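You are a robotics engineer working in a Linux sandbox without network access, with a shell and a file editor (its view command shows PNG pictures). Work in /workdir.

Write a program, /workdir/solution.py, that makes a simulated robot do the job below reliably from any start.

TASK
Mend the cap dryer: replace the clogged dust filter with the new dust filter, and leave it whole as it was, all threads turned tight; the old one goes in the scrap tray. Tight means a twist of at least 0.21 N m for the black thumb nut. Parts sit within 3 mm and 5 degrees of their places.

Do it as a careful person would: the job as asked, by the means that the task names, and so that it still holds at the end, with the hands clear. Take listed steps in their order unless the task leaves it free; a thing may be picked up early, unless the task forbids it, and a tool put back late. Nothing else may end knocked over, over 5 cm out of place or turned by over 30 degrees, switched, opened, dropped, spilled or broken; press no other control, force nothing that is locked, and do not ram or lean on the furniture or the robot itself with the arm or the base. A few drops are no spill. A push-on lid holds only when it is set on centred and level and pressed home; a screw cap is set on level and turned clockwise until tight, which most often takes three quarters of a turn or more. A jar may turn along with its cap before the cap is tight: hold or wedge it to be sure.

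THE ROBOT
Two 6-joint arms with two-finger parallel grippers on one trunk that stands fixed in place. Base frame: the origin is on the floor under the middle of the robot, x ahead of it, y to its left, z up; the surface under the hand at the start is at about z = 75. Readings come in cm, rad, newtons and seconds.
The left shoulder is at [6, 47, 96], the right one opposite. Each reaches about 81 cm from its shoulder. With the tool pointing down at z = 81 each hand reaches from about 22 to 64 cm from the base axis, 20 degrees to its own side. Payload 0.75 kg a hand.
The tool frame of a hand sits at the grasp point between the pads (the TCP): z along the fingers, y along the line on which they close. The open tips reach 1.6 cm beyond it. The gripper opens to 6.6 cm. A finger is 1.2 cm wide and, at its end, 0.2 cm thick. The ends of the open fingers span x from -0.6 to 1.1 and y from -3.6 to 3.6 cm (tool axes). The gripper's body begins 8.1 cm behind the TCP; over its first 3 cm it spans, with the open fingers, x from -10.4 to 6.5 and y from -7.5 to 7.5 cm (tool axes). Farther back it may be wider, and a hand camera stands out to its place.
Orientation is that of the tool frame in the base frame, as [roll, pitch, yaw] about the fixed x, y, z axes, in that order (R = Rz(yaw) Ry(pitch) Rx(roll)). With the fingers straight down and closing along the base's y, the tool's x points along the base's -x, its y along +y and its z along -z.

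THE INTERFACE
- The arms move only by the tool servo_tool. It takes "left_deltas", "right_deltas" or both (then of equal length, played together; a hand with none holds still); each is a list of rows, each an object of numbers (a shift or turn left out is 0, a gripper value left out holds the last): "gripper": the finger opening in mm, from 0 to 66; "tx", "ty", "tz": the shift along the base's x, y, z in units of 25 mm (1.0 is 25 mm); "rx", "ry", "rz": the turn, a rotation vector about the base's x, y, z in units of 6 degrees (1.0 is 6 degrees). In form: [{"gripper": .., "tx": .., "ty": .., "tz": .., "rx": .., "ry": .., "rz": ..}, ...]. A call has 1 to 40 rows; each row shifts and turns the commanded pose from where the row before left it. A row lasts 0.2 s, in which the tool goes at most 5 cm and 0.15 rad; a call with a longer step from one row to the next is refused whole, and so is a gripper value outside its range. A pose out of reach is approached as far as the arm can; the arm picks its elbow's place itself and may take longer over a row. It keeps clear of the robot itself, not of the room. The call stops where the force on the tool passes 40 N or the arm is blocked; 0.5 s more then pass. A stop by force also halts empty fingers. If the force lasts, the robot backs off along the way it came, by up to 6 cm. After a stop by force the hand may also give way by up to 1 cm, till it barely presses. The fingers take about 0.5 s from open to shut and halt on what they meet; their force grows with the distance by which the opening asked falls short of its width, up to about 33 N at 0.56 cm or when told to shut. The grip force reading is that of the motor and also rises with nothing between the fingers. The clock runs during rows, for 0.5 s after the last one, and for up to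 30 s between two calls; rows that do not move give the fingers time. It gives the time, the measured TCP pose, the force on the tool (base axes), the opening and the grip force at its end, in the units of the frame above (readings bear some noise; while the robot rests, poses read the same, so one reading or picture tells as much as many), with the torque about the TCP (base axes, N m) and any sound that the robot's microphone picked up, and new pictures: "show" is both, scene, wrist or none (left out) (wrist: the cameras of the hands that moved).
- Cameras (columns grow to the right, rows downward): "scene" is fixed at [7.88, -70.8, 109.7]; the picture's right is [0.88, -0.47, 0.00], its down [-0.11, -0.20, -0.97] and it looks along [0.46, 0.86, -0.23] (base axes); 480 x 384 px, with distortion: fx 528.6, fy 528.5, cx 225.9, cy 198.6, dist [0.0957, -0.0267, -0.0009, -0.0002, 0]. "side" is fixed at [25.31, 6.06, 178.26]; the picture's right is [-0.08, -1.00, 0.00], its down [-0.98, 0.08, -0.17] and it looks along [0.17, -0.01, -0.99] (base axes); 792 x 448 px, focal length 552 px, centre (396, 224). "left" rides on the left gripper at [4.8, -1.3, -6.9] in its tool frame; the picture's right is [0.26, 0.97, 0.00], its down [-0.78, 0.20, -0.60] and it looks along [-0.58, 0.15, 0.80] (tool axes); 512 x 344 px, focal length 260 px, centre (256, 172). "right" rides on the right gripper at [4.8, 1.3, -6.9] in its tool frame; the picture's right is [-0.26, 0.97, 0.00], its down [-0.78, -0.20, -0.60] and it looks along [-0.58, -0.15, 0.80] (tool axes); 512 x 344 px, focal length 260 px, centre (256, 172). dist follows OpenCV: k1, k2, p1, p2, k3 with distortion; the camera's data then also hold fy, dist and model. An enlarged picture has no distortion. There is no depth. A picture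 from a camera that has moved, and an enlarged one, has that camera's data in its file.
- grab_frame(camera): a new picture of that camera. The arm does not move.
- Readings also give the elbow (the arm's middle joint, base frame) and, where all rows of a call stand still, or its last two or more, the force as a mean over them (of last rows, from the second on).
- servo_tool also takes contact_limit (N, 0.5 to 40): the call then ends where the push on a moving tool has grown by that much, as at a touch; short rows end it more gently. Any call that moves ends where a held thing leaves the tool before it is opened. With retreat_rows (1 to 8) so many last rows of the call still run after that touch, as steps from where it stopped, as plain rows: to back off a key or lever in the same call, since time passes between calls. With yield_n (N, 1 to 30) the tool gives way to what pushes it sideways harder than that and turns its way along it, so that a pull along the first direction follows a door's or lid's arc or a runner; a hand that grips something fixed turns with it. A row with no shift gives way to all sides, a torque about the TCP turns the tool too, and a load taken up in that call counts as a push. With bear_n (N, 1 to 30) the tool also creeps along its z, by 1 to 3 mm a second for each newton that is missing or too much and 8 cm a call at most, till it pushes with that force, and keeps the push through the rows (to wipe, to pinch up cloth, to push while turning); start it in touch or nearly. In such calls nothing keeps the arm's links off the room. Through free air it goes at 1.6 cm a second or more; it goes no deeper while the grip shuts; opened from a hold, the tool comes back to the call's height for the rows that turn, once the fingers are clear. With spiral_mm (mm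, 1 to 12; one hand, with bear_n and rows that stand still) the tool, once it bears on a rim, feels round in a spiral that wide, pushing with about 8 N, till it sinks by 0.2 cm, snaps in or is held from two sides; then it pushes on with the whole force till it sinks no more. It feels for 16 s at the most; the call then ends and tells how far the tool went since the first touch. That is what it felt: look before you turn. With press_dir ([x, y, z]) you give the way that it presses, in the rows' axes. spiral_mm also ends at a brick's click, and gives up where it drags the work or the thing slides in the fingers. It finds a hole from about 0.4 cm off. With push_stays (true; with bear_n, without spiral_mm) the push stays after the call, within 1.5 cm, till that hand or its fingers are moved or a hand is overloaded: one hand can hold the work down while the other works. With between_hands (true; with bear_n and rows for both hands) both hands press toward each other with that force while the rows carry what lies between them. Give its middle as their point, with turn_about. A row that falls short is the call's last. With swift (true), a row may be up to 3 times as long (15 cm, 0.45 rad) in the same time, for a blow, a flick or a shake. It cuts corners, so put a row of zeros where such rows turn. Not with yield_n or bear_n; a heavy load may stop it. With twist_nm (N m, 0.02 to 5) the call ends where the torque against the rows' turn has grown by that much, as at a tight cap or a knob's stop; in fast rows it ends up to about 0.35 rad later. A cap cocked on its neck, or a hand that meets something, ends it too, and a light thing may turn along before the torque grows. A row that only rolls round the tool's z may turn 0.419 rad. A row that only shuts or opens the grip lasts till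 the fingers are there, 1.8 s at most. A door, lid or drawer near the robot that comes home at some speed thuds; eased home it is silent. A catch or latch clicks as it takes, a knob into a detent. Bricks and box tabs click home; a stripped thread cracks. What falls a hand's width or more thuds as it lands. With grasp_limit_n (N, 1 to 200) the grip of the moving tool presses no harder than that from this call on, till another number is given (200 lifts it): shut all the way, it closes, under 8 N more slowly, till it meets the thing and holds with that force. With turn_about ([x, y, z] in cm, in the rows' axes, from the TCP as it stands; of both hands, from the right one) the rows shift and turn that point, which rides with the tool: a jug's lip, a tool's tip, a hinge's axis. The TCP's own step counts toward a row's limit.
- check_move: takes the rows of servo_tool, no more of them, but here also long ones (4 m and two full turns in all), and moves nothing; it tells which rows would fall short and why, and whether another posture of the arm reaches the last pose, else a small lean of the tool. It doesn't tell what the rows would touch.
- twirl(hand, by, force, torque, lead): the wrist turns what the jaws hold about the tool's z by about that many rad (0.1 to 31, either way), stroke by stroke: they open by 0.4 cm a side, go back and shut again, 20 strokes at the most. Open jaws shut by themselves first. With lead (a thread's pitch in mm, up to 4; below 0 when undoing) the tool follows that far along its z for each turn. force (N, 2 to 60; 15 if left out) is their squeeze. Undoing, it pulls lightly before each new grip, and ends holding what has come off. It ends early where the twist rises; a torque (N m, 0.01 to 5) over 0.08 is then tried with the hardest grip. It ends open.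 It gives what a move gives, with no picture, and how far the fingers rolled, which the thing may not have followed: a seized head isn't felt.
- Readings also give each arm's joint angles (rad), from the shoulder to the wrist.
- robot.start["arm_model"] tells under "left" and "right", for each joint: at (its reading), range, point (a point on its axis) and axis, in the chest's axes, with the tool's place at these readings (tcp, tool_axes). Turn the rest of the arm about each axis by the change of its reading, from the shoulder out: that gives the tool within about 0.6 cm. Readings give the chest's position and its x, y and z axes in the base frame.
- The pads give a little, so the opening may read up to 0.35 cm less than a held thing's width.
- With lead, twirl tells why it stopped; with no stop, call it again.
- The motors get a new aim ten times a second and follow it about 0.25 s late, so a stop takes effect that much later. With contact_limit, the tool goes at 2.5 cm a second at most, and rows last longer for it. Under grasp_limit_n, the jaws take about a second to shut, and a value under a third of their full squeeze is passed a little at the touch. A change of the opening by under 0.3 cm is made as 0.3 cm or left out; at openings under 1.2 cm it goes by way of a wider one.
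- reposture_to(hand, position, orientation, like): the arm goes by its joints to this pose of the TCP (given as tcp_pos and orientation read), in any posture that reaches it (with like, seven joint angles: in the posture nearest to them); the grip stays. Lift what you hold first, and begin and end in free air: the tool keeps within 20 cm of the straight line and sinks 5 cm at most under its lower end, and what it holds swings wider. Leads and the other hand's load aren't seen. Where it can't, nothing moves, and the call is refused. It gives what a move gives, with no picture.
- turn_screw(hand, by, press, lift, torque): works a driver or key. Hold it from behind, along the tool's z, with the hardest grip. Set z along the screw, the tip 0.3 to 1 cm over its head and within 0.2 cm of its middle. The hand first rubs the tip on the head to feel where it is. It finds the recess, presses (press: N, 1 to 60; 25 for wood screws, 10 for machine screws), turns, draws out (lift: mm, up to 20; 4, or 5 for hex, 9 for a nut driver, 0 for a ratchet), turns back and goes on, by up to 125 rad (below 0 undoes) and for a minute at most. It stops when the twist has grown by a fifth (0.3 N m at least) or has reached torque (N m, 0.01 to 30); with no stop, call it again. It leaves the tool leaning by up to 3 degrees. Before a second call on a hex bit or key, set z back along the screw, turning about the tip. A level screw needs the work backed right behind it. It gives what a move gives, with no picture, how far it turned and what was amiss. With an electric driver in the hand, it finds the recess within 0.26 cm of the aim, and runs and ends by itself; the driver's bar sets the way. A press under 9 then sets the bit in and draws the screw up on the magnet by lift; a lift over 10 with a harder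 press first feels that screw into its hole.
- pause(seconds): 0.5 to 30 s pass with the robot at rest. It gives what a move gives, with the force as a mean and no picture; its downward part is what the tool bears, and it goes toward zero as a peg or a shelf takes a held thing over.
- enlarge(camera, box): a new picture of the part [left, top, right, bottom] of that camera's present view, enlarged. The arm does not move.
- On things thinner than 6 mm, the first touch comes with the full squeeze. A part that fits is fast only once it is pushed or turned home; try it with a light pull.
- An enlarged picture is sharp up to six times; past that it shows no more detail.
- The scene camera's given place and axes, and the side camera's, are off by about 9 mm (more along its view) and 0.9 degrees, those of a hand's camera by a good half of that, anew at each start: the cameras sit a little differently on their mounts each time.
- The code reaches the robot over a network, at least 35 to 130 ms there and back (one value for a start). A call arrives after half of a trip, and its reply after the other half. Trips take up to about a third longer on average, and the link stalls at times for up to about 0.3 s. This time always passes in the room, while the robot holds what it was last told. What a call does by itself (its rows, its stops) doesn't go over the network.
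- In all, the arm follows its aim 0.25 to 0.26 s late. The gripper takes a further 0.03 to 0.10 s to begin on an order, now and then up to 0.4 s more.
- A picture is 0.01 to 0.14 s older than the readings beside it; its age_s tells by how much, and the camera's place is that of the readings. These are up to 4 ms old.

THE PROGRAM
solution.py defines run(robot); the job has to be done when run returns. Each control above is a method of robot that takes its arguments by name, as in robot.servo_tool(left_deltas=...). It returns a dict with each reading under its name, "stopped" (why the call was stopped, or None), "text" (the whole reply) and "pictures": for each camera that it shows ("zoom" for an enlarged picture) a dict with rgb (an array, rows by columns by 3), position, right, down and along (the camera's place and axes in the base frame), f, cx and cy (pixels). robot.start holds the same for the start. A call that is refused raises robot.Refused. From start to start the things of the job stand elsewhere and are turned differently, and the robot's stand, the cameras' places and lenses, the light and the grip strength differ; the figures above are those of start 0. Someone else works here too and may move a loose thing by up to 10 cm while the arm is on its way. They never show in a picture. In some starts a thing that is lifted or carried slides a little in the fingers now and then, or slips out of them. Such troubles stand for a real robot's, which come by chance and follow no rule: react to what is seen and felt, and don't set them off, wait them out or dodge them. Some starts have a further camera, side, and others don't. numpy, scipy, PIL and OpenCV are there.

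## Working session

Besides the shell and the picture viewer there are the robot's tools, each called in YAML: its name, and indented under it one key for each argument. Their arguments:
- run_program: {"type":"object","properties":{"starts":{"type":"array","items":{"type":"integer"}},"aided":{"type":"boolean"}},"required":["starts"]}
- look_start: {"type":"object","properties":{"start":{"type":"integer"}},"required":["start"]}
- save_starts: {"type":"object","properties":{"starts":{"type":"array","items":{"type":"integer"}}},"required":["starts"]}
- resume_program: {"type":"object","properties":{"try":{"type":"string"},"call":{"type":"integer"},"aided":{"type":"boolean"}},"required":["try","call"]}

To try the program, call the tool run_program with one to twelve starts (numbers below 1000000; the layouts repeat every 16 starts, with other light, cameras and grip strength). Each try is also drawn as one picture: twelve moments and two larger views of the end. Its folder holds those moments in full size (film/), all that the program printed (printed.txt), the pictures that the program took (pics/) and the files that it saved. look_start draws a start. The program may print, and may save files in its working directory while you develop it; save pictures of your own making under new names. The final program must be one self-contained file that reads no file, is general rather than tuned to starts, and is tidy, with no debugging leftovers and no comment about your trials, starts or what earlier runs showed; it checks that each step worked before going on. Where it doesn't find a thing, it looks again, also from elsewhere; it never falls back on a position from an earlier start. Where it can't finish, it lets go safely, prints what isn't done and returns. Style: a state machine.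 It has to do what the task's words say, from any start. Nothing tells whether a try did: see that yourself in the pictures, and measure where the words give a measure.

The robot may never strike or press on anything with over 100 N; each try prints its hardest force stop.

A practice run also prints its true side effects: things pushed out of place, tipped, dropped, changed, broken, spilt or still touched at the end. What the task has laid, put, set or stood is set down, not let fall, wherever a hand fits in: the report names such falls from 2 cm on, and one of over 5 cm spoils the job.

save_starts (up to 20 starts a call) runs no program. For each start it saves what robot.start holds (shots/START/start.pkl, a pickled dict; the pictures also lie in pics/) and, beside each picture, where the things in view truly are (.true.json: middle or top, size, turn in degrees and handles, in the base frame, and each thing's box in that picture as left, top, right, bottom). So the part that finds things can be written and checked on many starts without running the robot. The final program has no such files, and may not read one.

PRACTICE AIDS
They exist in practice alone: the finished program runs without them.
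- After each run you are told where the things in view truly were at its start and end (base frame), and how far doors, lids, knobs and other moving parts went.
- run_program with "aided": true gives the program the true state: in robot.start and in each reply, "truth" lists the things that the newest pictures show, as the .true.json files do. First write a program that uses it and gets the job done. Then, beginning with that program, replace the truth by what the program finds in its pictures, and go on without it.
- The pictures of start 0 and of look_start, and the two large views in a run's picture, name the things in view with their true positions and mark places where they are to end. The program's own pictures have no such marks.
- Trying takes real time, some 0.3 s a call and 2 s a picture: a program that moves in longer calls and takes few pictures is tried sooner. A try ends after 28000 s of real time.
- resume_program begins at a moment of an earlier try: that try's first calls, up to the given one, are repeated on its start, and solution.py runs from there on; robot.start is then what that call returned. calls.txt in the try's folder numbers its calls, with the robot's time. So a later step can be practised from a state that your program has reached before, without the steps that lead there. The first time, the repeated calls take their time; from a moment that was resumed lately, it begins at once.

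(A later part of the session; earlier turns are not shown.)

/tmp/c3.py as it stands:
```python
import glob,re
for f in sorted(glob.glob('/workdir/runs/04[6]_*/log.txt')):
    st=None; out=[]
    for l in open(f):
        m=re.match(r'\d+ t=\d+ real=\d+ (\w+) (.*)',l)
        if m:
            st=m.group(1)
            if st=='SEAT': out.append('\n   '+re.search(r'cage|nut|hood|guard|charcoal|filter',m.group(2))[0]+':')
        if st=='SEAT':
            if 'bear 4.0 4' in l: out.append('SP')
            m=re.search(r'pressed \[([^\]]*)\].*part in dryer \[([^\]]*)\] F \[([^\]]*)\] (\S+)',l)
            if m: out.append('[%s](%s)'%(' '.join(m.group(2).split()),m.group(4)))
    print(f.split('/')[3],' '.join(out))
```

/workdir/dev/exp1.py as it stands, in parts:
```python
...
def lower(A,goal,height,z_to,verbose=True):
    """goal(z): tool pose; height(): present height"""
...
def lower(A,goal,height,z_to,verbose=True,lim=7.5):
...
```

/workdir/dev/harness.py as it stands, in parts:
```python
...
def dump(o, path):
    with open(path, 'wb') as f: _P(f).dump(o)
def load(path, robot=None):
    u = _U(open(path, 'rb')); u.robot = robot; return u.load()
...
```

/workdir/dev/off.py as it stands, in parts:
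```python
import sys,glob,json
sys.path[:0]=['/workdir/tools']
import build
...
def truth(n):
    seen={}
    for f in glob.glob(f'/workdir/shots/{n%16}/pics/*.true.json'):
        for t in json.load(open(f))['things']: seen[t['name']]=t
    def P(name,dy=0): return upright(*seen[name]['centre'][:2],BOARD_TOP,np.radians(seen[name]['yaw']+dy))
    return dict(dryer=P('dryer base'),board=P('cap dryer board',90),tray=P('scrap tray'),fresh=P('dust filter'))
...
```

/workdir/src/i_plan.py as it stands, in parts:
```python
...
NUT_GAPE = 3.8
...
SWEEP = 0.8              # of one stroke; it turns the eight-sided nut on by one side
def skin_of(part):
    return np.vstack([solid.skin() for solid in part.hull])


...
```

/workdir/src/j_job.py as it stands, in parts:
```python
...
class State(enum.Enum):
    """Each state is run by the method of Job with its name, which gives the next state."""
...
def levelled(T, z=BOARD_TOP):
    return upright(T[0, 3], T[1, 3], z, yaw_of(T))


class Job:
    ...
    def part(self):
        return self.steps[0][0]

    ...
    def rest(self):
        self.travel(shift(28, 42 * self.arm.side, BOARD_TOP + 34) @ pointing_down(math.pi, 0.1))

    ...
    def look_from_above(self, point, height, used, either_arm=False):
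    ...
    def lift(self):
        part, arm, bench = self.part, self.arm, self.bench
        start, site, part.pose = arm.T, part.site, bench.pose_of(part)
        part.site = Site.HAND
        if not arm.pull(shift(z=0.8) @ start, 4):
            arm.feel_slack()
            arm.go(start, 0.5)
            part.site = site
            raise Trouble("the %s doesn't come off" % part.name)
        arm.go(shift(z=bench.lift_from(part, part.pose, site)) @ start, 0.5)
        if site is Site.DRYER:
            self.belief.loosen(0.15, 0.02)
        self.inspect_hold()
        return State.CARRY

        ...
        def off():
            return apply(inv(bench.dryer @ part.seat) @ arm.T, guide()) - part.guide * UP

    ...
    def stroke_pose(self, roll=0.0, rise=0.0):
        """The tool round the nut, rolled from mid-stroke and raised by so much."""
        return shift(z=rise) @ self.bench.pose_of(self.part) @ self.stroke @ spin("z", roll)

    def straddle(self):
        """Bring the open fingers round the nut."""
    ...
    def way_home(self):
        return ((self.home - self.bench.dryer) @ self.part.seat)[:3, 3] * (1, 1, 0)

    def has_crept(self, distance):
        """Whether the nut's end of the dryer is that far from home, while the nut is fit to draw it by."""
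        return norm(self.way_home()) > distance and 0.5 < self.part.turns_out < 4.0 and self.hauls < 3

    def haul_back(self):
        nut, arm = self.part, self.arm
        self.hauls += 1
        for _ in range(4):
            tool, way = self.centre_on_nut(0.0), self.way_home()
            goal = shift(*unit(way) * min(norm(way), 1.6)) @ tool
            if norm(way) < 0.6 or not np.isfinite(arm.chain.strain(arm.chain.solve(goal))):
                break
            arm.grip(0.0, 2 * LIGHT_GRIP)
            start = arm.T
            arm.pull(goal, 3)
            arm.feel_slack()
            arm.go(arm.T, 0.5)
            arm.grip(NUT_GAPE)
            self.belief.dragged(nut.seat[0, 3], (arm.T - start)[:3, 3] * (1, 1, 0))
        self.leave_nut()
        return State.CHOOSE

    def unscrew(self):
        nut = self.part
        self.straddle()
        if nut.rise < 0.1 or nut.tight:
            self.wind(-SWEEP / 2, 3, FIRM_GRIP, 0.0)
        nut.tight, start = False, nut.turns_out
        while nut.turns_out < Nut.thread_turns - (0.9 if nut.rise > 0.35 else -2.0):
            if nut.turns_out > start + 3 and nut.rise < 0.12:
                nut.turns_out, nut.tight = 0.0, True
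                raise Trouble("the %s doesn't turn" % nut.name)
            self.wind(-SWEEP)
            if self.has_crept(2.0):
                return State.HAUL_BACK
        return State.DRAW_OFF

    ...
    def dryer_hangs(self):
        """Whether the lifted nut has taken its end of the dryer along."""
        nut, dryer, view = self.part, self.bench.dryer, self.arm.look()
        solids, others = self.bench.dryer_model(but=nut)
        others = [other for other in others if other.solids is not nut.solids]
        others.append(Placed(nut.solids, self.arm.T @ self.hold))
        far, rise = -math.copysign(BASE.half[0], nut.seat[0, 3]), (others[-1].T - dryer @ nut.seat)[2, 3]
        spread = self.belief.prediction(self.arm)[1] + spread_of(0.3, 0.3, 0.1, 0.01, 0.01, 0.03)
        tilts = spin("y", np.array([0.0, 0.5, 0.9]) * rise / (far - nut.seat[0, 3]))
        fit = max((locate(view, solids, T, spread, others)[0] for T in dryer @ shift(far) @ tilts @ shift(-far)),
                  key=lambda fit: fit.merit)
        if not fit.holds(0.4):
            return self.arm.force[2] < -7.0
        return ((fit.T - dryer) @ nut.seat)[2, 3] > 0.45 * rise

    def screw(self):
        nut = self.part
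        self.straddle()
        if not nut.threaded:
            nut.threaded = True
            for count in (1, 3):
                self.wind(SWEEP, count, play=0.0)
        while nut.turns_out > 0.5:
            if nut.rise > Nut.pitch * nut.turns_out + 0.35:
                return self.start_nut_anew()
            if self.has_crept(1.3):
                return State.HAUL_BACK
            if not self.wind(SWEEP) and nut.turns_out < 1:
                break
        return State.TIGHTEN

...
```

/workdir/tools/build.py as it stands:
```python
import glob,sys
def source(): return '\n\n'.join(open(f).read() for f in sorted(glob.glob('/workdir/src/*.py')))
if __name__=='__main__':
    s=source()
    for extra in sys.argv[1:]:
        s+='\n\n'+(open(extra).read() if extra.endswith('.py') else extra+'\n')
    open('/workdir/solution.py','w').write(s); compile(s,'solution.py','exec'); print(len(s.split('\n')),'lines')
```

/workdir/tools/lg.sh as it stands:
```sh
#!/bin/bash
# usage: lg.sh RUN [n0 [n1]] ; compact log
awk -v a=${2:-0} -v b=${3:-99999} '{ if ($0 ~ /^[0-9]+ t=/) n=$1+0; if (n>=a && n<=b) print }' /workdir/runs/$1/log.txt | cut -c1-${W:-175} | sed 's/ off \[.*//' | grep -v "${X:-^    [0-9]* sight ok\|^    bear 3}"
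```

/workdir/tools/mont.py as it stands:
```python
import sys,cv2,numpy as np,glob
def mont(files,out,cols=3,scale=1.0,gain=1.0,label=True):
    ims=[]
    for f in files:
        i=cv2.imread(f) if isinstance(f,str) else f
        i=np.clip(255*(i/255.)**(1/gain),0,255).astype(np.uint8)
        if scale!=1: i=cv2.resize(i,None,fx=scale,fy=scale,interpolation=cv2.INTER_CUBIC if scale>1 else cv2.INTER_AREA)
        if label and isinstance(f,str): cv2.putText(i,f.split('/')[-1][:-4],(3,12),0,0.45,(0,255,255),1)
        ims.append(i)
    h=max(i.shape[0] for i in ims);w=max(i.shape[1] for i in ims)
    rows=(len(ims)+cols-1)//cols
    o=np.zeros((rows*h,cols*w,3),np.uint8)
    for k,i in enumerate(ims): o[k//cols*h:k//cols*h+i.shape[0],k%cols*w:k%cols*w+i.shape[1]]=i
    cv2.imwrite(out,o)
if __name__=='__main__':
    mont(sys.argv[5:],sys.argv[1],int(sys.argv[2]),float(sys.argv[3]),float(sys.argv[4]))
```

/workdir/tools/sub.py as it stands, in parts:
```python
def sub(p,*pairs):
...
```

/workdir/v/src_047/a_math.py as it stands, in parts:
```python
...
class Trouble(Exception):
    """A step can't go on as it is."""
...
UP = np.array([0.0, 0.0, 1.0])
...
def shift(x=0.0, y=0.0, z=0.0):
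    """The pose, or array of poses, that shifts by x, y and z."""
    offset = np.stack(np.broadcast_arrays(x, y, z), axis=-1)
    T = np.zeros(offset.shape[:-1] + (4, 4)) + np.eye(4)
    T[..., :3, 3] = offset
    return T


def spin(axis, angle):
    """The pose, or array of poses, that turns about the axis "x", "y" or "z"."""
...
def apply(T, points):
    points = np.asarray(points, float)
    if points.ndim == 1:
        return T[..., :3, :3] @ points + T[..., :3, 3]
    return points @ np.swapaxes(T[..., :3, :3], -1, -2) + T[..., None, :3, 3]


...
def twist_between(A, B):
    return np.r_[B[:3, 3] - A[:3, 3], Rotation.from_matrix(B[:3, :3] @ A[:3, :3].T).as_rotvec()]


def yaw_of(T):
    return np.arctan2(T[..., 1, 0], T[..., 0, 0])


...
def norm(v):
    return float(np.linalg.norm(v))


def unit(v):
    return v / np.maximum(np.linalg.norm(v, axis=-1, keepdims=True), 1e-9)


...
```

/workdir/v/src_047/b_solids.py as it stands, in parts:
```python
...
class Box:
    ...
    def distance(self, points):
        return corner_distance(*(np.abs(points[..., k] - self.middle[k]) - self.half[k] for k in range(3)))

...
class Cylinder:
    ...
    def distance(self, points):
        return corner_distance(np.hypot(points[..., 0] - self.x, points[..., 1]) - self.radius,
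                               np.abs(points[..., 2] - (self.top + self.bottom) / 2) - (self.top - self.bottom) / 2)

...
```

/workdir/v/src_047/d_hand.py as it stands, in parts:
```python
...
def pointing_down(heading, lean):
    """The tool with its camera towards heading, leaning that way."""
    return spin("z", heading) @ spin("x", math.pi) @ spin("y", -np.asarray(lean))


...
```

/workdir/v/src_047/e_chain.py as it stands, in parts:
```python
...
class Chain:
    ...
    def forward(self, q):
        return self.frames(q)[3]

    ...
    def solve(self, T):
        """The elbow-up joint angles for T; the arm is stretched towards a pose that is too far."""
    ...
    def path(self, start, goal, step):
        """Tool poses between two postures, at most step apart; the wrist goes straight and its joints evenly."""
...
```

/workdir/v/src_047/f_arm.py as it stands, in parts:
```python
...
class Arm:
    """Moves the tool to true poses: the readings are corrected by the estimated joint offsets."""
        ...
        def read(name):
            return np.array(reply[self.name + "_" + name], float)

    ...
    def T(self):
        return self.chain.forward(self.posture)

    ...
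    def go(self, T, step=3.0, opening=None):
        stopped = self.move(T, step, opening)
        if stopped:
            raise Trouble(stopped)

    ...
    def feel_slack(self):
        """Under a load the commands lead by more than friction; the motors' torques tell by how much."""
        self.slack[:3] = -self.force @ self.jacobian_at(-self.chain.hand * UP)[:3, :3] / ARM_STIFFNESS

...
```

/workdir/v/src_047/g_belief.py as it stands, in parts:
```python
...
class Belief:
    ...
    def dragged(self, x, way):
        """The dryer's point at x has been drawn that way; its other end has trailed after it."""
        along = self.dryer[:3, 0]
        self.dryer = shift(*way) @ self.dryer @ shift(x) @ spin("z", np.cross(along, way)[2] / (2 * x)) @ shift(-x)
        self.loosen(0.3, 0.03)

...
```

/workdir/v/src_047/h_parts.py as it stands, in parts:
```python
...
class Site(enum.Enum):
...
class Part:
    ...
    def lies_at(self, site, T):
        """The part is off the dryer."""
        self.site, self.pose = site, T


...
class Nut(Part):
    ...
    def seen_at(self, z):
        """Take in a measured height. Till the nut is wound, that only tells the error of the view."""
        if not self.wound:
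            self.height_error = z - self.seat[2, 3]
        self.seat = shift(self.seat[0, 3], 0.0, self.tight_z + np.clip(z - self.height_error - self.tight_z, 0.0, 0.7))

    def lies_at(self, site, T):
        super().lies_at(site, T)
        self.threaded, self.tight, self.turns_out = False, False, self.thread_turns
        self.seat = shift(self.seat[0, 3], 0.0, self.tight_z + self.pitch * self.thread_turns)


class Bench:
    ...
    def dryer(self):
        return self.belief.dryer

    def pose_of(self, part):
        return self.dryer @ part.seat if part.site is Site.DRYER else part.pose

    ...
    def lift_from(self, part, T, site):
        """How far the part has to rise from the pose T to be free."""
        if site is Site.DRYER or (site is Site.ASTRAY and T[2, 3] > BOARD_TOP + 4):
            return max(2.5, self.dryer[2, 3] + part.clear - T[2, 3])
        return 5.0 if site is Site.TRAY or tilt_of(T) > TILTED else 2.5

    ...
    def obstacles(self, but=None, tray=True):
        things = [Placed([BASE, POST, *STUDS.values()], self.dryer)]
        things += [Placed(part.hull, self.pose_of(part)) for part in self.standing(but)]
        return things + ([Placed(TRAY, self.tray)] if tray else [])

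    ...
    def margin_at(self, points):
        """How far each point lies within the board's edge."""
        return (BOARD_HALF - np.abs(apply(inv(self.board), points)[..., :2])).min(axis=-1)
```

```bash
cd /workdir && X="bear 3" W=170 tools/lg.sh 047_start162 500 570 | cut -c1-170; sed -n '/^55[0-9] /,/^563 /p' runs/047_start162/rows.txt | cut -c1-230
```

```text
521 t=1046 real=1143 DRAW_OFF second thumb nut 
    wind [-0.8  1. ] {'play': 0.3, 'keep_hold': True} out 5.50 rise 0.49 nut-axis [-0.28 -0.11 -0.11] [-0.28 -0.11 -0.11] droop 0.01 t 1052 
    529 hangs True rise 0.56 ['0.82/68 d=0.46', '0.83/69 d=0.46', '0.84/70 d=0.45'] Fz -12.0
531 t=1061 real=1164 DRAW_OFF second thumb nut 
    wind [-0.8  1. ] {'play': 0.3, 'keep_hold': True} out 5.62 rise 0.48 nut-axis [-0.38 -0.15  0.43] [-0.03 -0.25  0.04] droop 0.01 t 1069 
    542 hangs True rise 0.66 ['0.86/73 d=0.50', '0.85/72 d=0.49', '0.86/73 d=0.49'] Fz -12.3
544 t=1079 real=1183 DRAW_OFF second thumb nut 
    wind [-0.8  1. ] {'play': 0.3, 'keep_hold': True} out 5.75 rise 0.47 nut-axis [-0.02 -0.38  1.06] [-0.12 -0.21  0.01] droop 0.01 t 1087 
    555 hangs False rise 0.61 ['0.81/70 d=0.26', '0.78/67 d=0.43', '0.79/68 d=0.43'] Fz -12.3
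    559 hangs True rise 1.03 ['0.71/60 d=0.66', '0.79/67 d=0.88', '0.79/67 d=0.82'] Fz -25.5
    ! call 560 stopped in row 2 (left hand): the force on the tool passed its limit at 40 N (the readings are from after the stop); the commanded pose is now the measured
560 t=1099 real=1211 RECOVER second thumb nut !!!!!! stopped in row 2 (left hand): the force on the tool passed its limit at 40 N (the readings are from after the stop); 
562 t=1101 real=1212 SEARCH second thumb nut 
    566 sight ok 0.73/111 tool rel [-0.35 -0.39 -0.09] [ 1.   0.4 -1.1] dryer [46.9   7.53 75.79] 83.2
    566 find_loose 0.89/199 [ 0.38  0.29 -0.09] [-0.3 -0.9  0.5] at [50.64 30.53 75.71] tilt 0.9 0.4s
    566 <genexpr> 0.84/46 [-0.07 -0.   -0.02] [ 0.  -0.8  0. ] at [47.8  15.67 82.25] tilt 0.8 0.2s
    566 <genexpr> 0.47/27 [ 0.21 -0.09 -0.11] [ 0.4  0.2 -0. ] at [48.08 15.59 83.66] tilt 0.5 0.2s
566 t=1105 real=1222 CHOOSE second thumb nut 
566 t=1105 real=1222 UNSCREW second thumb nut 
    strokes left lean 8
    569 sight ok 0.78/116 tool rel [-0.04 -0.08  0.16] [ 0.   0.1 -0.4] dryer [46.73  7.61 75.8 ] 83.0
    572 sight ok 0.73/109 tool rel [ 0.02 -0.02 -0.01] [ 0.1  0.  -0.1] dryer [46.66  7.62 75.8 ] 82.9
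550 1086.8 l 6 [-0.24  0.07 -1.24  1.14  7.33 45.45] 0.0 {'grasp_limit_n': 8.0} | [48.1, 15.05, 84.48] F [-9.1, 7.1, 0.4] M [-0.19, -0.28, 0.0] w 2.6 q [0.611, 0.682, 0.0, 1.272, 0.115, 1.115, 2.676] 
551 1087.6 l 1 [0. 0. 0. 0. 0. 0.] 0.0 {'grasp_limit_n': 16.0} | [48.1, 15.05, 84.49] F [-8.8, 6.8, 0.3] M [-0.15, -0.3, 0.02] w 2.56 q [0.613, 0.682, 0.0, 1.271, 0.11, 1.117, 2.686] 
552 1088.8 l 3 [ 0.2  -0.21  2.32 -0.54 -1.01  0.03]   | [47.83, 14.96, 84.89] F [-2.9, 0.5, -12.9] M [0.04, -0.36, -0.01] w 2.56 q [0.616, 0.686, 0.0, 1.251, 0.106, 1.155, 2.693] 
553 1089.8 l 2 [ 0.35  0.03  0.81 -1.01 -1.37  0.1 ]   | [48.23, 14.91, 85.08] F [14.5, -10.4, -12.6] M [0.27, 0.03, -0.05] w 2.56 q [0.614, 0.684, 0.0, 1.246, 0.105, 1.145, 2.691] 
554 1090.6 l 1 [0. 0. 0. 0. 0. 0.]   | [48.23, 14.9, 85.1] F [14.0, -10.2, -12.3] M [0.35, 0.03, -0.04] w 2.56 q [0.614, 0.684, 0.0, 1.246, 0.105, 1.145, 2.691] 
556 1093.7 l 4 [-0.16  0.13  1.83 -0.25 -0.25  0.06]   | [47.76, 15.05, 85.2] F [18.2, -14.7, -21.5] M [0.03, -0.41, 0.01] w 2.56 q [0.616, 0.681, 0.0, 1.248, 0.106, 1.169, 2.691] 
557 1095.1 l 4 [ 0.41 -0.04  1.69 -1.05 -1.51  0.15]   | [47.76, 14.99, 85.45] F [22.9, -18.3, -26.0] M [0.07, -0.34, 0.01] w 2.6 q [0.616, 0.679, 0.0, 1.243, 0.106, 1.175, 2.691] 
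558 1096.0 l 1 [0. 0. 0. 0. 0. 0.]   | [47.81, 14.97, 85.52] F [22.0, -17.1, -25.5] M [0.01, -0.37, 0.01] w 2.6 q [0.616, 0.679, 0.0, 1.241, 0.106, 1.175, 2.69] 
560 1098.6 l 3 [-1.12  0.87 -7.87  3.69  5.35  0.04]   | [47.84, 15.21, 85.11] F [-8.5, 4.8, -6.7] M [0.03, -0.4, 0.02] w 2.56 q [0.613, 0.677, 0.0, 1.257, 0.108, 1.157, 2.69] stopped in row 2 (left hand): the force on the tool pa
561 1099.6 l 1 [0. 0. 0. 0. 0. 0.] 41.0 {'grasp_limit_n': 40.0} | [47.88, 15.14, 85.34] F [-7.4, 5.8, -2.3] M [-0.16, -0.17, 0.06] w 4.08 q [0.614, 0.677, 0.0, 1.248, 0.105, 1.166, 2.693] 
562 1101.2 l 5 [ 0.2  -0.14  3.53 -0.48 -0.98  0.07]   | [48.04, 15.01, 87.65] F [0.7, -1.0, -5.9] M [-0.09, -0.23, -0.02] w 4.08 q [0.614, 0.66, 0.0, 1.201, 0.103, 1.234, 2.7] 
563 1102.8 l 2 [-0.07  0.05  3.92  0.03 -0.02  0.02] 66.0  | [48.12, 14.86, 91.5] F [0.9, -1.5, -5.6] M [-0.13, -0.12, 0.01] w 6.56 q [0.614, 0.625, 0.0, 1.131, 0.103, 1.333, 2.704] 
```

```bash
cd /workdir && X="bear 3" W=170 tools/lg.sh 047_start164 600 680 | cut -c1-170; for r in 166 162 164 168; do echo; echo $r; grep -B3 -A3 "isn't where" runs/047_start$r/log.txt | cut -c1-150; done; sed -i 's/04\[6\]/047/' /tmp/c3.py; python3 /tmp/c3.py
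```

```text
600 t=1205 real=1126 CHOOSE filter guard 
600 t=1205 real=1126 CHOOSE air hood 
600 t=1205 real=1126 LOOK_ROUND air hood 
600 t=1205 real=1126 PLAN air hood 
600 t=1205 real=1128 APPROACH air hood left -> DRYER lean 10
    604 find_loose 0.95/181 [-0.15 -0.09 -0.  ] [-0.2  0.1 -0.1] at [25.95 -5.04 75.8 ] tilt 0.2 0.9s
    607 find_loose 0.91/172 [ 0.02 -0.05  0.03] [-0.3  0.1 -0.1] at [25.98 -5.09 75.83] tilt 0.3 0.9s
607 t=1220 real=1137 GRASP air hood 
    612 find_loose 0.93/186 [ 0.   -0.02  0.03] [-0.3 -0.   0.1] at [25.98 -5.11 75.83] tilt 0.3 0.7s
616 t=1230 real=1143 LIFT air hood 
    621 inspect_hold 0.94/187 [-0.05  0.09  0.01] [0.1 0.1 0.1] at [25.96 -5.02 78.11] tilt 0.2 0.5s
621 t=1234 real=1148 CARRY air hood 
621 t=1234 real=1148 PEEK air hood 
    628 inspect_hold 0.93/186 [-0.    0.   -0.01] [ 0.  0. -0.] at [37.86 10.81 89.26] tilt 0.3 0.5s
    628 sight ok 0.83/45 tool rel [-0.02 -0.02  0.07] [-0.1  0.   0.3] dryer [34.36 10.92 75.86] 76.4
628 t=1247 real=1158 SEAT air hood 
    634 inspect_hold 0.90/180 [ 0.01 -0.    0.  ] [-0. -0.  0.] at [34.31 10.8  83.98] tilt 0.4 0.3s
    634 sight ok 0.88/42 tool rel [ 0.01  0.37 -0.12] [ 0.8 -0.1 -0. ] dryer [34.32 10.96 75.85] 76.5
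    steer [ 0.04  0.16 -0.24] [-0.  -0.2  0. ] -> [ 0.05  0.01 -0.22] [-0.3 -0.1  0.2] 2
    pressed [ 0.05  0.   -0.31] [-0.2 -0.1 -0.1] part in dryer [0.04 0.09 7.11] F [ 1.7 -2.9  4.5] 4.4s
    bear 4.0 4 t: 1281.2
    pressed [ 0.64  0.41 -0.51] [-0.5  0.3  1.1] part in dryer [ 0.45 -0.4   6.6 ] F [-11.5  10.2   3.9] 17.1s
    pressed [0.08 0.   0.02] [-0.1 -0.1  0. ] part in dryer [ 0.45 -0.5   6.62] F [-6.5  5.9  5.3] 2.1s
642 t=1283 real=1198 RECOVER air hood !!!!!! the air hood doesn't find its seat
642 t=1283 real=1198 BACK_OFF air hood 
    645 inspect_hold 0.89/176 [-0.87 -0.28  0.1 ] [-1.4  4.4  1.1] at [34.8  11.73 87.88] tilt 4.9 0.4s
645 t=1287 real=1203 CARRY air hood 
645 t=1287 real=1203 PEEK air hood 
    650 inspect_hold 0.90/178 [ 0. -0.  0.] [-0. -0. -0.] at [37.96 10.87 89.82] tilt 0.4 0.5s
    650 sight ok 0.73/33 tool rel [ 0.02 -0.32  0.1 ] [-0.7  0.1 -0. ] dryer [34.24 10.98 75.85] 76.6
    656 inspect_hold 0.88/174 [ 0.15  0.49 -0.13] [ 2.5 -0.7 -0.7] at [34.38 22.43 89.62] tilt 2.6 0.4s
    656 sight ok 0.88/53 tool rel [ 0.02 -0.02  0.01] [ 0.  -0.  -0.1] dryer [34.23 10.98 75.85] 76.7
656 t=1300 real=1216 SEAT air hood 
    662 inspect_hold 0.91/180 [0.01 0.   0.  ] [ 0. -0.  0.] at [34.25 11.04 84.02] tilt 0.4 0.4s
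    662 sight ok 1.00/21 tool rel [-0.   -0.06 -0.02] [-0.1  0.  -0.1] dryer [34.23 10.98 75.85] 76.6
    steer [-0.23  0.14 -0.41] [0.1 0.1 0.2] -> [-0.02  0.04 -0.41] [-0.1 -0.2  0. ] 3
    pressed [ 0.08 -0.12 -2.12] [-0.8 -0.7 -0. ] part in dryer [-0.17 -0.2   5.48] F [ 1.4 -0.6  7.6] 6.6s
669 t=1320 real=1230 RELEASE air hood 
    674 sight ok 0.88/67 tool rel [-0.05  0.07  0.03] [-0.  -0.1 -0.1] dryer [34.26 10.99 75.84] 76.7
    674 <genexpr> 0.84/163 [-0.06 -0.07  0.  ] [0.1 0.2 0. ] at [34.2  10.93 81.35] tilt 0.2 0.4s
674 t=1325 real=1234 CHOOSE air hood 
674 t=1325 real=1234 CHOOSE second thumb nut 
674 t=1325 real=1234 LOOK_ROUND second thumb nut 
674 t=1325 real=1234 PLAN second thumb nut 
674 t=1325 real=1235 APPROACH second thumb nut left -> DRYER lean 5
    679 find_loose 0.95/62 [-0.37  0.01  0.09] [-0.2 -0.  -0. ] at [34.57 26.58 75.89] tilt 0.2 0.3s
    682 find_loose 0.99/76 [-0.01 -0.    0.06] [-0.4  0.1  0. ] at [34.56 26.58 75.86] tilt 0.5 0.3s

166
821 t=1480 real=1409 PLAN second thumb nut 
821 t=1480 real=1412 APPROACH second thumb nut left -> DRYER lean 5
    826 find_loose 0.00/0 [0. 0. 0.] [0. 0. 0.] at [27.6   5.87 75.8 ] tilt 0.0 0.3s
826 t=1491 real=1419 RECOVER second thumb nut !!!!!! the second thumb nut isn't where it was
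828 t=1494 real=1420 SEARCH second thumb nut 
    831 sight FAILED 0.00/0 tool rel [0. 0. 0.] [0. 0. 0.] dryer [48.85 10.06 75.96] 80.8 off [ 0.5 -0.2  0.2 -1.6 -0.1  1.8]
    831 find_loose 0.90/128 [-0.13  0.11 -0.04] [-0.2 -0.1  0.1] at [31.16 19.83 75.76] tilt 0.2 0.8s

162

164
849 t=1708 real=1603 PLAN first thumb nut 
849 t=1708 real=1605 APPROACH first thumb nut left -> DRYER lean 5
    855 find_loose 0.00/0 [ 0.08 -0.03 -0.01] [0. 0. 0.] at [24.44 20.53 75.79] tilt 0.0 0.3s
855 t=1725 real=1614 RECOVER first thumb nut !!!!!! the first thumb nut isn't where it was
857 t=1728 real=1615 SEARCH first thumb nut 
    860 sight ok 0.86/95 tool rel [-0.25 -0.25  0.16] [-0.4 -0.3 -0.1] dryer [33.68 11.27 75.89] 78.6 off [-1.4  0.1 -0.2  3.   0.5  0.5]
    860 find_loose 0.91/20 [-0.19 -0.18 -0.09] [ 0.1 -0.3  0.3] at [42.27 36.83 75.71] tilt 0.3 0.6s

168
047_start161 
047_start162 
   filter: [-0.12 -0.06 5.48](15.4s) 
   charcoal: [-0.03 0.01 7.97](11.1s) 
   filter: [0.01 -0.06 9.97](6.7s) 
   hood: [-0.23 -0.24 7.16](4.4s) SP [-0.26 -0.39 5.45](4.6s) 
   nut: [8.28 0.06 6.46](4.5s) SP [8.37 0.08 6.46](18.4s) 
   nut: [-8.29 0.06 7.5](2.2s) SP [-8.19 -0.03 6.91](6.5s) 
   cage: [-0.24 -0.08 13.31](4.4s)
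047_start163 
047_start164 
   filter: [0.05 -0.07 5.49](13.3s) 
   charcoal: [-0.01 0.03 7.99](13.2s) 
   filter: [-0.04 -0. 10.](6.7s) 
   hood: [0.04 0.09 7.11](4.4s) SP [0.45 -0.4 6.6](17.1s) [0.45 -0.5 6.62](2.1s) 
   hood: [-0.17 -0.2 5.48](6.6s) 
   nut: [8.29 -0.04 6.55](6.6s) SP [8.4 0.15 6.45](17.7s) 
   nut: [-8.2 -0.01 7.39](2.2s) SP [-8.08 -0.1 6.75](3.6s) 
   cage: [0.04 0.09 13.31](6.7s)
047_start166 
   filter: [-0.08 -0.02 5.48](15.6s) 
   charcoal: [-0.06 -0.07 7.99](11.2s) 
   filter: [-0.06 -0.04 9.97](6.7s) 
   hood: [-0.16 -0.35 5.45](6.7s) 
   nut: [8.21 0.05 6.58](4.5s) SP [8.04 -0.2 6.57](18.0s) 
   nut: [-8.06 -0.03 6.87](4.6s) SP [-7.82 -0.12 7.02](18.2s) 
   cage: [-0.03 -0.21 13.28](6.7s)
047_start168 
   filter: [-0.14 -0.05 5.51](17.6s) 
   charcoal: [0.04 0.07 7.98](11.1s) 
   filter: [-0.07 -0.06 9.99](6.7s) 
   hood: [-0.25 -0.11 5.45](6.6s) 
   nut: [8.16 0.06 6.6](6.6s) SP [8.15 0.08 6.43](18.1s) 
   nut: [-8.32 -0.12 7.15](4.4s) SP [-8.24 0.04 6.56](4.3s) 
   cage: [0.03 -0.01 13.31](6.6s)
```

```bash
cd /workdir && grep -h " hangs " runs/04[0-7]_*/log.txt | awk '{print $3, $5, $NF}' | sort -k1,1 -k3,3n | awk '{k=$1; a[k]=a[k]" "$3"("$2")"} END{for(k in a) print k, substr(a[k],1,700), "....", substr(a[k],length(a[k])-400)}'; rm -f v/m.png; python3 tools/mont.py v/m.png 2 0.8 1.0 runs/047_start166/o0826.jpg runs/047_start166/o0831.jpg runs/047_start164/o0855.jpg runs/047_start164/o0860.jpg
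```

```text
True  -25.5(1.03) -17.8(0.46) -17.6(0.78) -16.9(1.00) -16.6(0.87) -16.6(1.08) -16.3(1.19) -16.1(1.36) -16.0(1.15) -15.9(1.02) -15.9(1.20) -15.7(0.70) -15.6(1.03) -15.5(0.63) -15.5(1.19) -15.3(0.96) -15.1(1.26) -15.0(0.77) -14.9(0.54) -14.8(0.65) -14.8(0.91) -14.7(0.51) -14.7(1.20) -14.6(0.44) -14.6(0.91) -14.6(0.98) -14.6(1.09) -14.5(0.53) -14.5(1.26) -14.4(0.76) -14.3(0.57) -14.2(0.81) -14.1(0.64) -14.0(0.55) -14.0(0.95) -13.9(0.35) -13.9(0.53) -13.9(0.71) -13.8(0.97) -13.8(1.20) -13.7(0.98) -13.6(0.46) -13.6(0.62) -13.6(1.05) -13.6(1.12) -13.5(0.42) -13.5(1.00) -13.4(0.63) -13.4(0.86) -13.4(0.94) -13.3(0.69) -13.3(0.70) -13.3(0.71) -13.2(0.58) -13.2(1.32) -13.1(0.45) -13.1(0.64) -12.9(0.49) -12 .... 0.81) -9.2(0.82) -9.1(0.54) -9.1(0.59) -9.0(0.48) -9.0(0.71) -8.9(0.46) -8.9(0.69) -8.9(0.95) -8.8(0.72) -8.8(0.79) -8.7(0.68) -8.6(0.38) -8.6(0.55) -8.6(0.69) -8.5(0.76) -8.4(0.84) -8.4(1.16) -8.3(0.86) -8.1(0.94) -8.0(0.55) -8.0(0.57) -8.0(0.66) -8.0(0.76) -8.0(1.03) -7.9(0.56) -7.7(0.51) -7.7(0.82) -7.7(0.92) -7.6(0.54) -7.6(0.67) -7.6(0.83) -7.4(0.72) -7.4(0.85) -6.8(0.75) -6.7(0.62) -6.1(0.60)
False  -12.3(0.61) -7.2(1.03) -7.0(1.01) -6.9(1.17) -6.9(2.47) -6.9(2.54) -6.8(0.84) -6.8(2.51) -6.7(0.91) -6.7(0.96) -6.7(1.33) -6.6(1.00) -6.6(1.27) -6.6(2.46) -6.5(1.17) -6.5(1.28) -6.5(2.28) -6.5(2.59) -6.4(1.03) -6.4(1.08) -6.4(1.18) -6.4(2.44) -6.4(2.49) -6.4(2.55) -6.3(1.39) -6.2(0.94) -6.2(1.12) -6.2(2.30) -6.2(2.47) -6.2(2.54) -6.2(2.55) -6.1(2.25) -6.0(0.96) -6.0(1.28) -6.0(2.15) -6.0(2.38) -6.0(2.47) -6.0(2.55) -5.9(0.79) -5.9(1.08) -5.9(2.29) -5.9(2.45) -5.8(1.01) -5.8(2.52) -5.7(2.48) -5.7(2.57) -5.6(2.33) -5.6(2.42) -5.5(0.81) -5.5(2.32) -5.5(2.33) -5.4(1.13) -5.4(1.32) -5.3(1.02) -5.3(2.62) -5.2(0.91) -5.2(1.85) -5.1(0.79) -5.1(1.89) -5.1(2.16) -5.1(2.19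) -5.1(2.37) -5.0(2.40) -5.0( .... (2.59) -4.9(1.50) -4.9(2.43) -4.7(0.82) -4.5(0.82) -4.5(2.39) -4.3(1.19) -4.3(2.14) -4.3(2.48) -4.3(2.55) -4.2(1.00) -4.2(2.43) -4.1(0.87) -4.1(1.25) -4.1(1.34) -3.9(0.95) -3.9(1.20) -3.8(0.93) -3.8(2.02) -3.7(2.77) -3.6(1.40) -3.5(1.20) -3.4(1.58) -3.3(1.19) -3.1(1.18) -3.0(1.17) -2.9(1.17) -2.8(1.00) -2.8(1.05) -2.6(0.81) -2.4(1.52) -2.4(2.00) -2.0(2.81) -1.8(2.66) -1.4(1.91) -1.4(2.59) 0.3(2.56)
```

View /workdir/v/m.png

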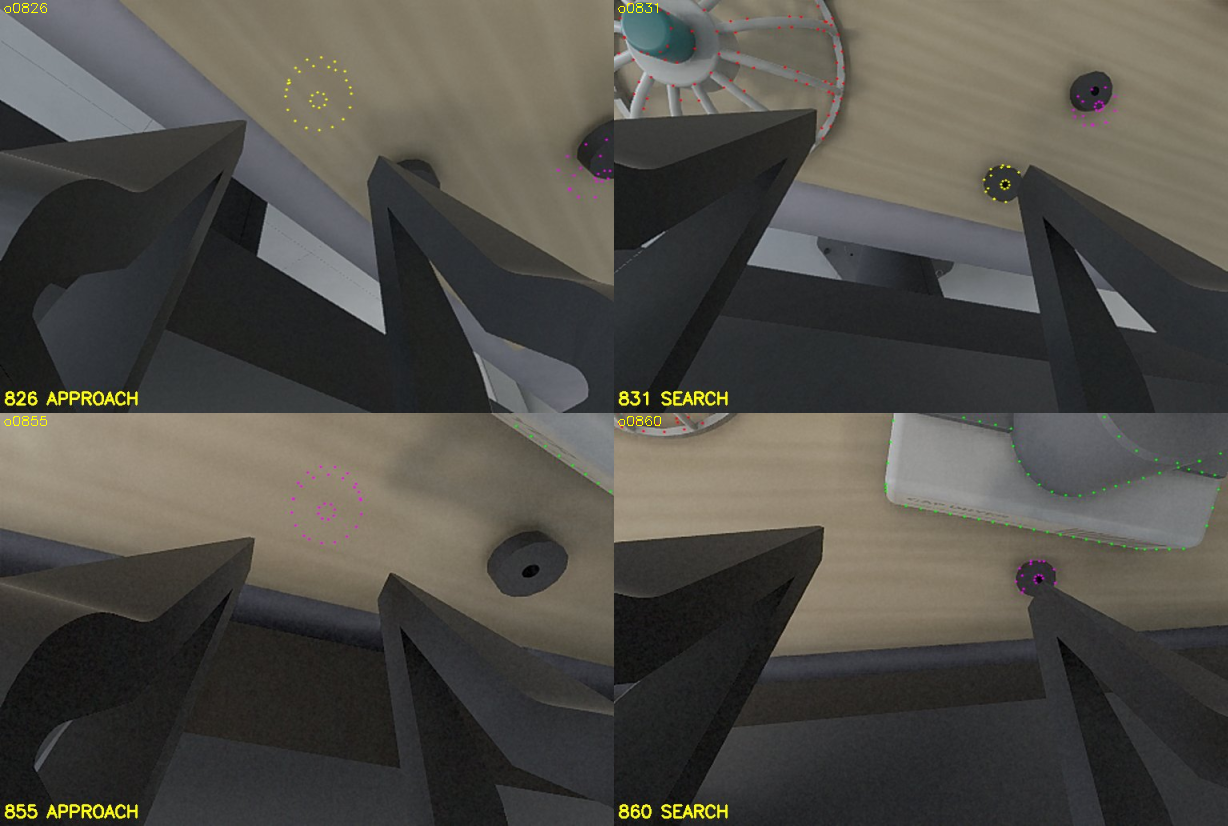

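```bash
cd /workdir && cat > /tmp/e4.py <<'EOF'
import sys; sys.path.insert(0,'/workdir/tools')
from sub import sub
sub('src/j_job.py',
("        if not fit.holds(0.4):\n            return self.arm.force[2] < -7.0","        if not fit.holds(0.4) or self.arm.force[2] < -10.0:\n            return self.arm.force[2] < -7.0"),
(("    def has_crept(self, distance):","    def haul_back("),'''    def has_crept(self):
        """Whether the nut's end of the dryer is far from home, while the nut is fit to draw it by."""
        nut = self.part
        holds = nut.turns_out > 0.5 and (nut.turns_out < 4.0 or nut.rise < 0.28)
        return norm(self.way_home()) > 2.0 and holds and self.hauls < 3

'''),
('''            goal = shift(*unit(way) * min(norm(way), 1.6)) @ tool
            if norm(way) < 0.6 or not''','''            # a little upwards, as a dryer that is pressed down takes its board along
            goal = shift(*unit(way) * min(norm(way) - 0.3, 1.6) + 0.5 * UP) @ tool
            if norm(way) < 1.1 or not'''),
('''            arm.feel_slack()
            arm.go(arm.T, 0.5)
            arm.grip(NUT_GAPE)''','''            arm.feel_slack()
            arm.go(shift(z=(start - arm.T)[2, 3]) @ arm.T, 0.5)
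            arm.grip(NUT_GAPE)'''),
("self.has_crept(2.0)","self.has_crept()"),("self.has_crept(1.3)","self.has_crept()"))
EOF
python3 /tmp/e4.py; cat > dev/mc.py <<'EOF'
"""Planner-only Monte Carlo: the real states with a teleporting arm."""
exec(open('/workdir/dev/off.py').read())
import types
cv2.setNumThreads(1)
def test(seed,verbose=False):
    rng=np.random.default_rng(seed); n=seed%16
    start=pickle.load(open(f'/workdir/shots/{n}/start.pkl','rb'))
    class Ref(Exception): pass
    robot=types.SimpleNamespace(start=start,Refused=Ref)
    ev=[]
    class J(Job):
        def note(s,t): Job.note(s,t); ev.append('T:%s@%s'%(t,s.state.name))
        def survey(s):
            t=truth(n); b=s.bench
            def N(T,d,a): return shift(*rng.normal(0,d,2))@T@spin('z',rng.normal(0,a))
            s.belief.dryer=N(t['dryer'],.3,.02)
            if yaw_of(s.belief.dryer)<0: s.belief.dryer=s.belief.dryer@spin('z',math.pi)
            b.board=N(t['board'],.35,.02); b.tray=N(t['tray'],.4,.02); b.fresh.pose=N(t['fresh'],.4,0); b.fresh.site=Site.BOARD
            s.home0=b.dryer
            for a in s.arms: a.go(shift(28,42*a.side,110)@pointing_down(np.pi,0.1)); a.calibrated=True
            return State.CHOOSE
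        def sight_dryer(s,*a,**k): return 100
        def find_bulky_parts(s,v): return [s.bench.hood]
        def hood_offset(s,v): return np.zeros(2)
        def tray_has_moved(s,*a): return False
        def find_tray(s,*a): return True
        def inspect_hold(s): return None
        def find_on_seat(s,v,part,*a): return part.site is Site.DRYER
        def observe(s,radius,view=None):
            p=s.part
            if s.state is State.RELEASE and p.site is Site.BOARD: p.pose=levelled(shift(*rng.normal(0,.3,2))@p.pose)
            if s.state is State.APPROACH and radius>3 and p.site is Site.BOARD and rng.random()<MOVE:
                for _ in range(30):
                    a=rng.uniform(0,7); T=shift(*rng.uniform(3,10)*np.array([np.cos(a),np.sin(a)]))@p.pose
                    room=min(t.distance(apply(T,skin_of(p))).min() for t in s.bench.obstacles(p))
                    if room>.5 and s.bench.margin_at(T[:3,3])>p.hull[0].radius*.6: p.pose=T; ev.append('moved '+p.name); return 5.0
            return 0.0
        def creep_dryer(s):
            x=s.part.seat[0,3]; way=unit((s.arm.chain.shoulder-s.bench.dryer[:3,3])*(1,1,0))*rng.uniform(0,1.2)+np.r_[rng.normal(0,.6,2),0]
            way+=0.5*((s.home0-s.bench.dryer)@s.part.seat)[:3,3]*(1,1,0); s.belief.dragged(x,way)
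        def unscrew(s):
            s.straddle(); s.creep_dryer(); nut,arm=s.part,s.arm; nut.wound=True; nut.seen_at(6.62)
            arm.go(s.stroke_pose(-SWEEP/2)); s.hold=inv(arm.T)@s.bench.pose_of(nut); nut.lies_at(Site.HAND,s.bench.pose_of(nut)); s.site,s.taker=Site.BOARD,arm; arm.grip(0)
            arm.go(shift(z=s.bench.lift_from(nut,nut.pose,Site.DRYER))@arm.T); return State.CARRY
        def screw(s):
            s.straddle(); s.creep_dryer(); nut=s.part; nut.wound=nut.threaded=nut.tight=True; nut.seen_at(6.0); s.arm.go(s.stroke_pose(rise=1.5)); return State.CHOOSE
        def make_room(s):
            r=Job.make_room(s); ev.append('room:'+s.part.name); return r
        def seat(s):
            p=s.part
            for z in (p.clear,p.entry,p.seat[2,3]): s.arm.go(s.bench.dryer@shift(z=z-p.seat[2,3])@s.target@inv(s.hold))
            return State.RELEASE
        def set_down(s): s.arm.go(s.target@inv(s.hold)); s.bench.bad_spots.pop(); return State.RELEASE
        def search(s): s.look_from_above(s.bench.pose_of(s.part)[:2,3],24,[],True); return State.CHOOSE
        def give_up(s): ev.append('GAVE UP'); return State.END
        def finish(s): s.rest(); return State.END
        def run(s):
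            while s.state is not State.END:
                if verbose and s.steps: print(s.state.name,s.part.name,s.arm.name,s.arm.T[:3,3])
                try: s.state=getattr(s,s.state.name.lower())()
                except Trouble as t: s.note(t); s.state=State.RECOVER
                if s.troubles>=5 and s.state is State.RECOVER: s.state=State.GIVE_UP; dump(s.bench,f'/tmp/mc_{seed}.pkl')
    j=J(robot)
    def move(a,T,step=3,opening=None):
        q=a.chain.solve(T)
        if norm(twist_between(a.chain.forward(q),T)[:3])>.1: raise Trouble('out of reach')
        a.q=q
        if opening is not None: a.opening=opening
    def grip(a,o,f=0): a.opening=o if o else j.part.width
    Arm.move=move; Arm.grip=grip; Arm.look=lambda a:None; Arm.descend=lambda a,T:move(a,T); Arm.feel_slack=lambda a:None
    t=time.process_time(); j.run()
    return 'seed %d layout %d %s %.0fs %s'%(seed,n,'ok' if not j.steps else 'FAILED',time.process_time()-t,ev),j
MOVE=0.1
if __name__=='__main__':
    for seed in range(int(sys.argv[1]),int(sys.argv[2])):
        try: print(test(seed,len(sys.argv)>3)[0],flush=True)
        except Exception: print('seed',seed,'CRASH',traceback.format_exc()[-600:],flush=True)
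EOF
export OMP_NUM_THREADS=1 OPENBLAS_NUM_THREADS=1; (python3 dev/mc.py 0 8 > /tmp/mc0.txt &) ; timeout 560 python3 dev/mc.py 8 16 > /tmp/mc1.txt; cat /tmp/mc0.txt /tmp/mc1.txt
```

```text
seed 0 layout 0 ok 83s []
seed 1 layout 1 ok 105s ['moved filter guard', 'moved dome cage']
seed 2 layout 2 ok 81s []
seed 3 layout 3 ok 143s []
seed 4 layout 4 ok 116s []
seed 8 layout 8 ok 112s ['moved second thumb nut']
seed 9 layout 9 ok 113s []
seed 10 layout 10 ok 98s []
seed 11 layout 11 ok 134s ['room:dome cage', 'moved dome cage']
```

```bash
cd /workdir && pkill -f dev/mc.py; python3 tools/build.py dev/harness.py "STOP=lambda j: j.troubles>12" && rm -rf v/src_048 && cp -r src v/src_048 && export OMP_NUM_THREADS=1 OPENBLAS_NUM_THREADS=1 && (nohup nice -n 19 python3 dev/mc.py 12 40 > /tmp/mc1.txt 2>&1 &)
```

```text
2394 lines
```

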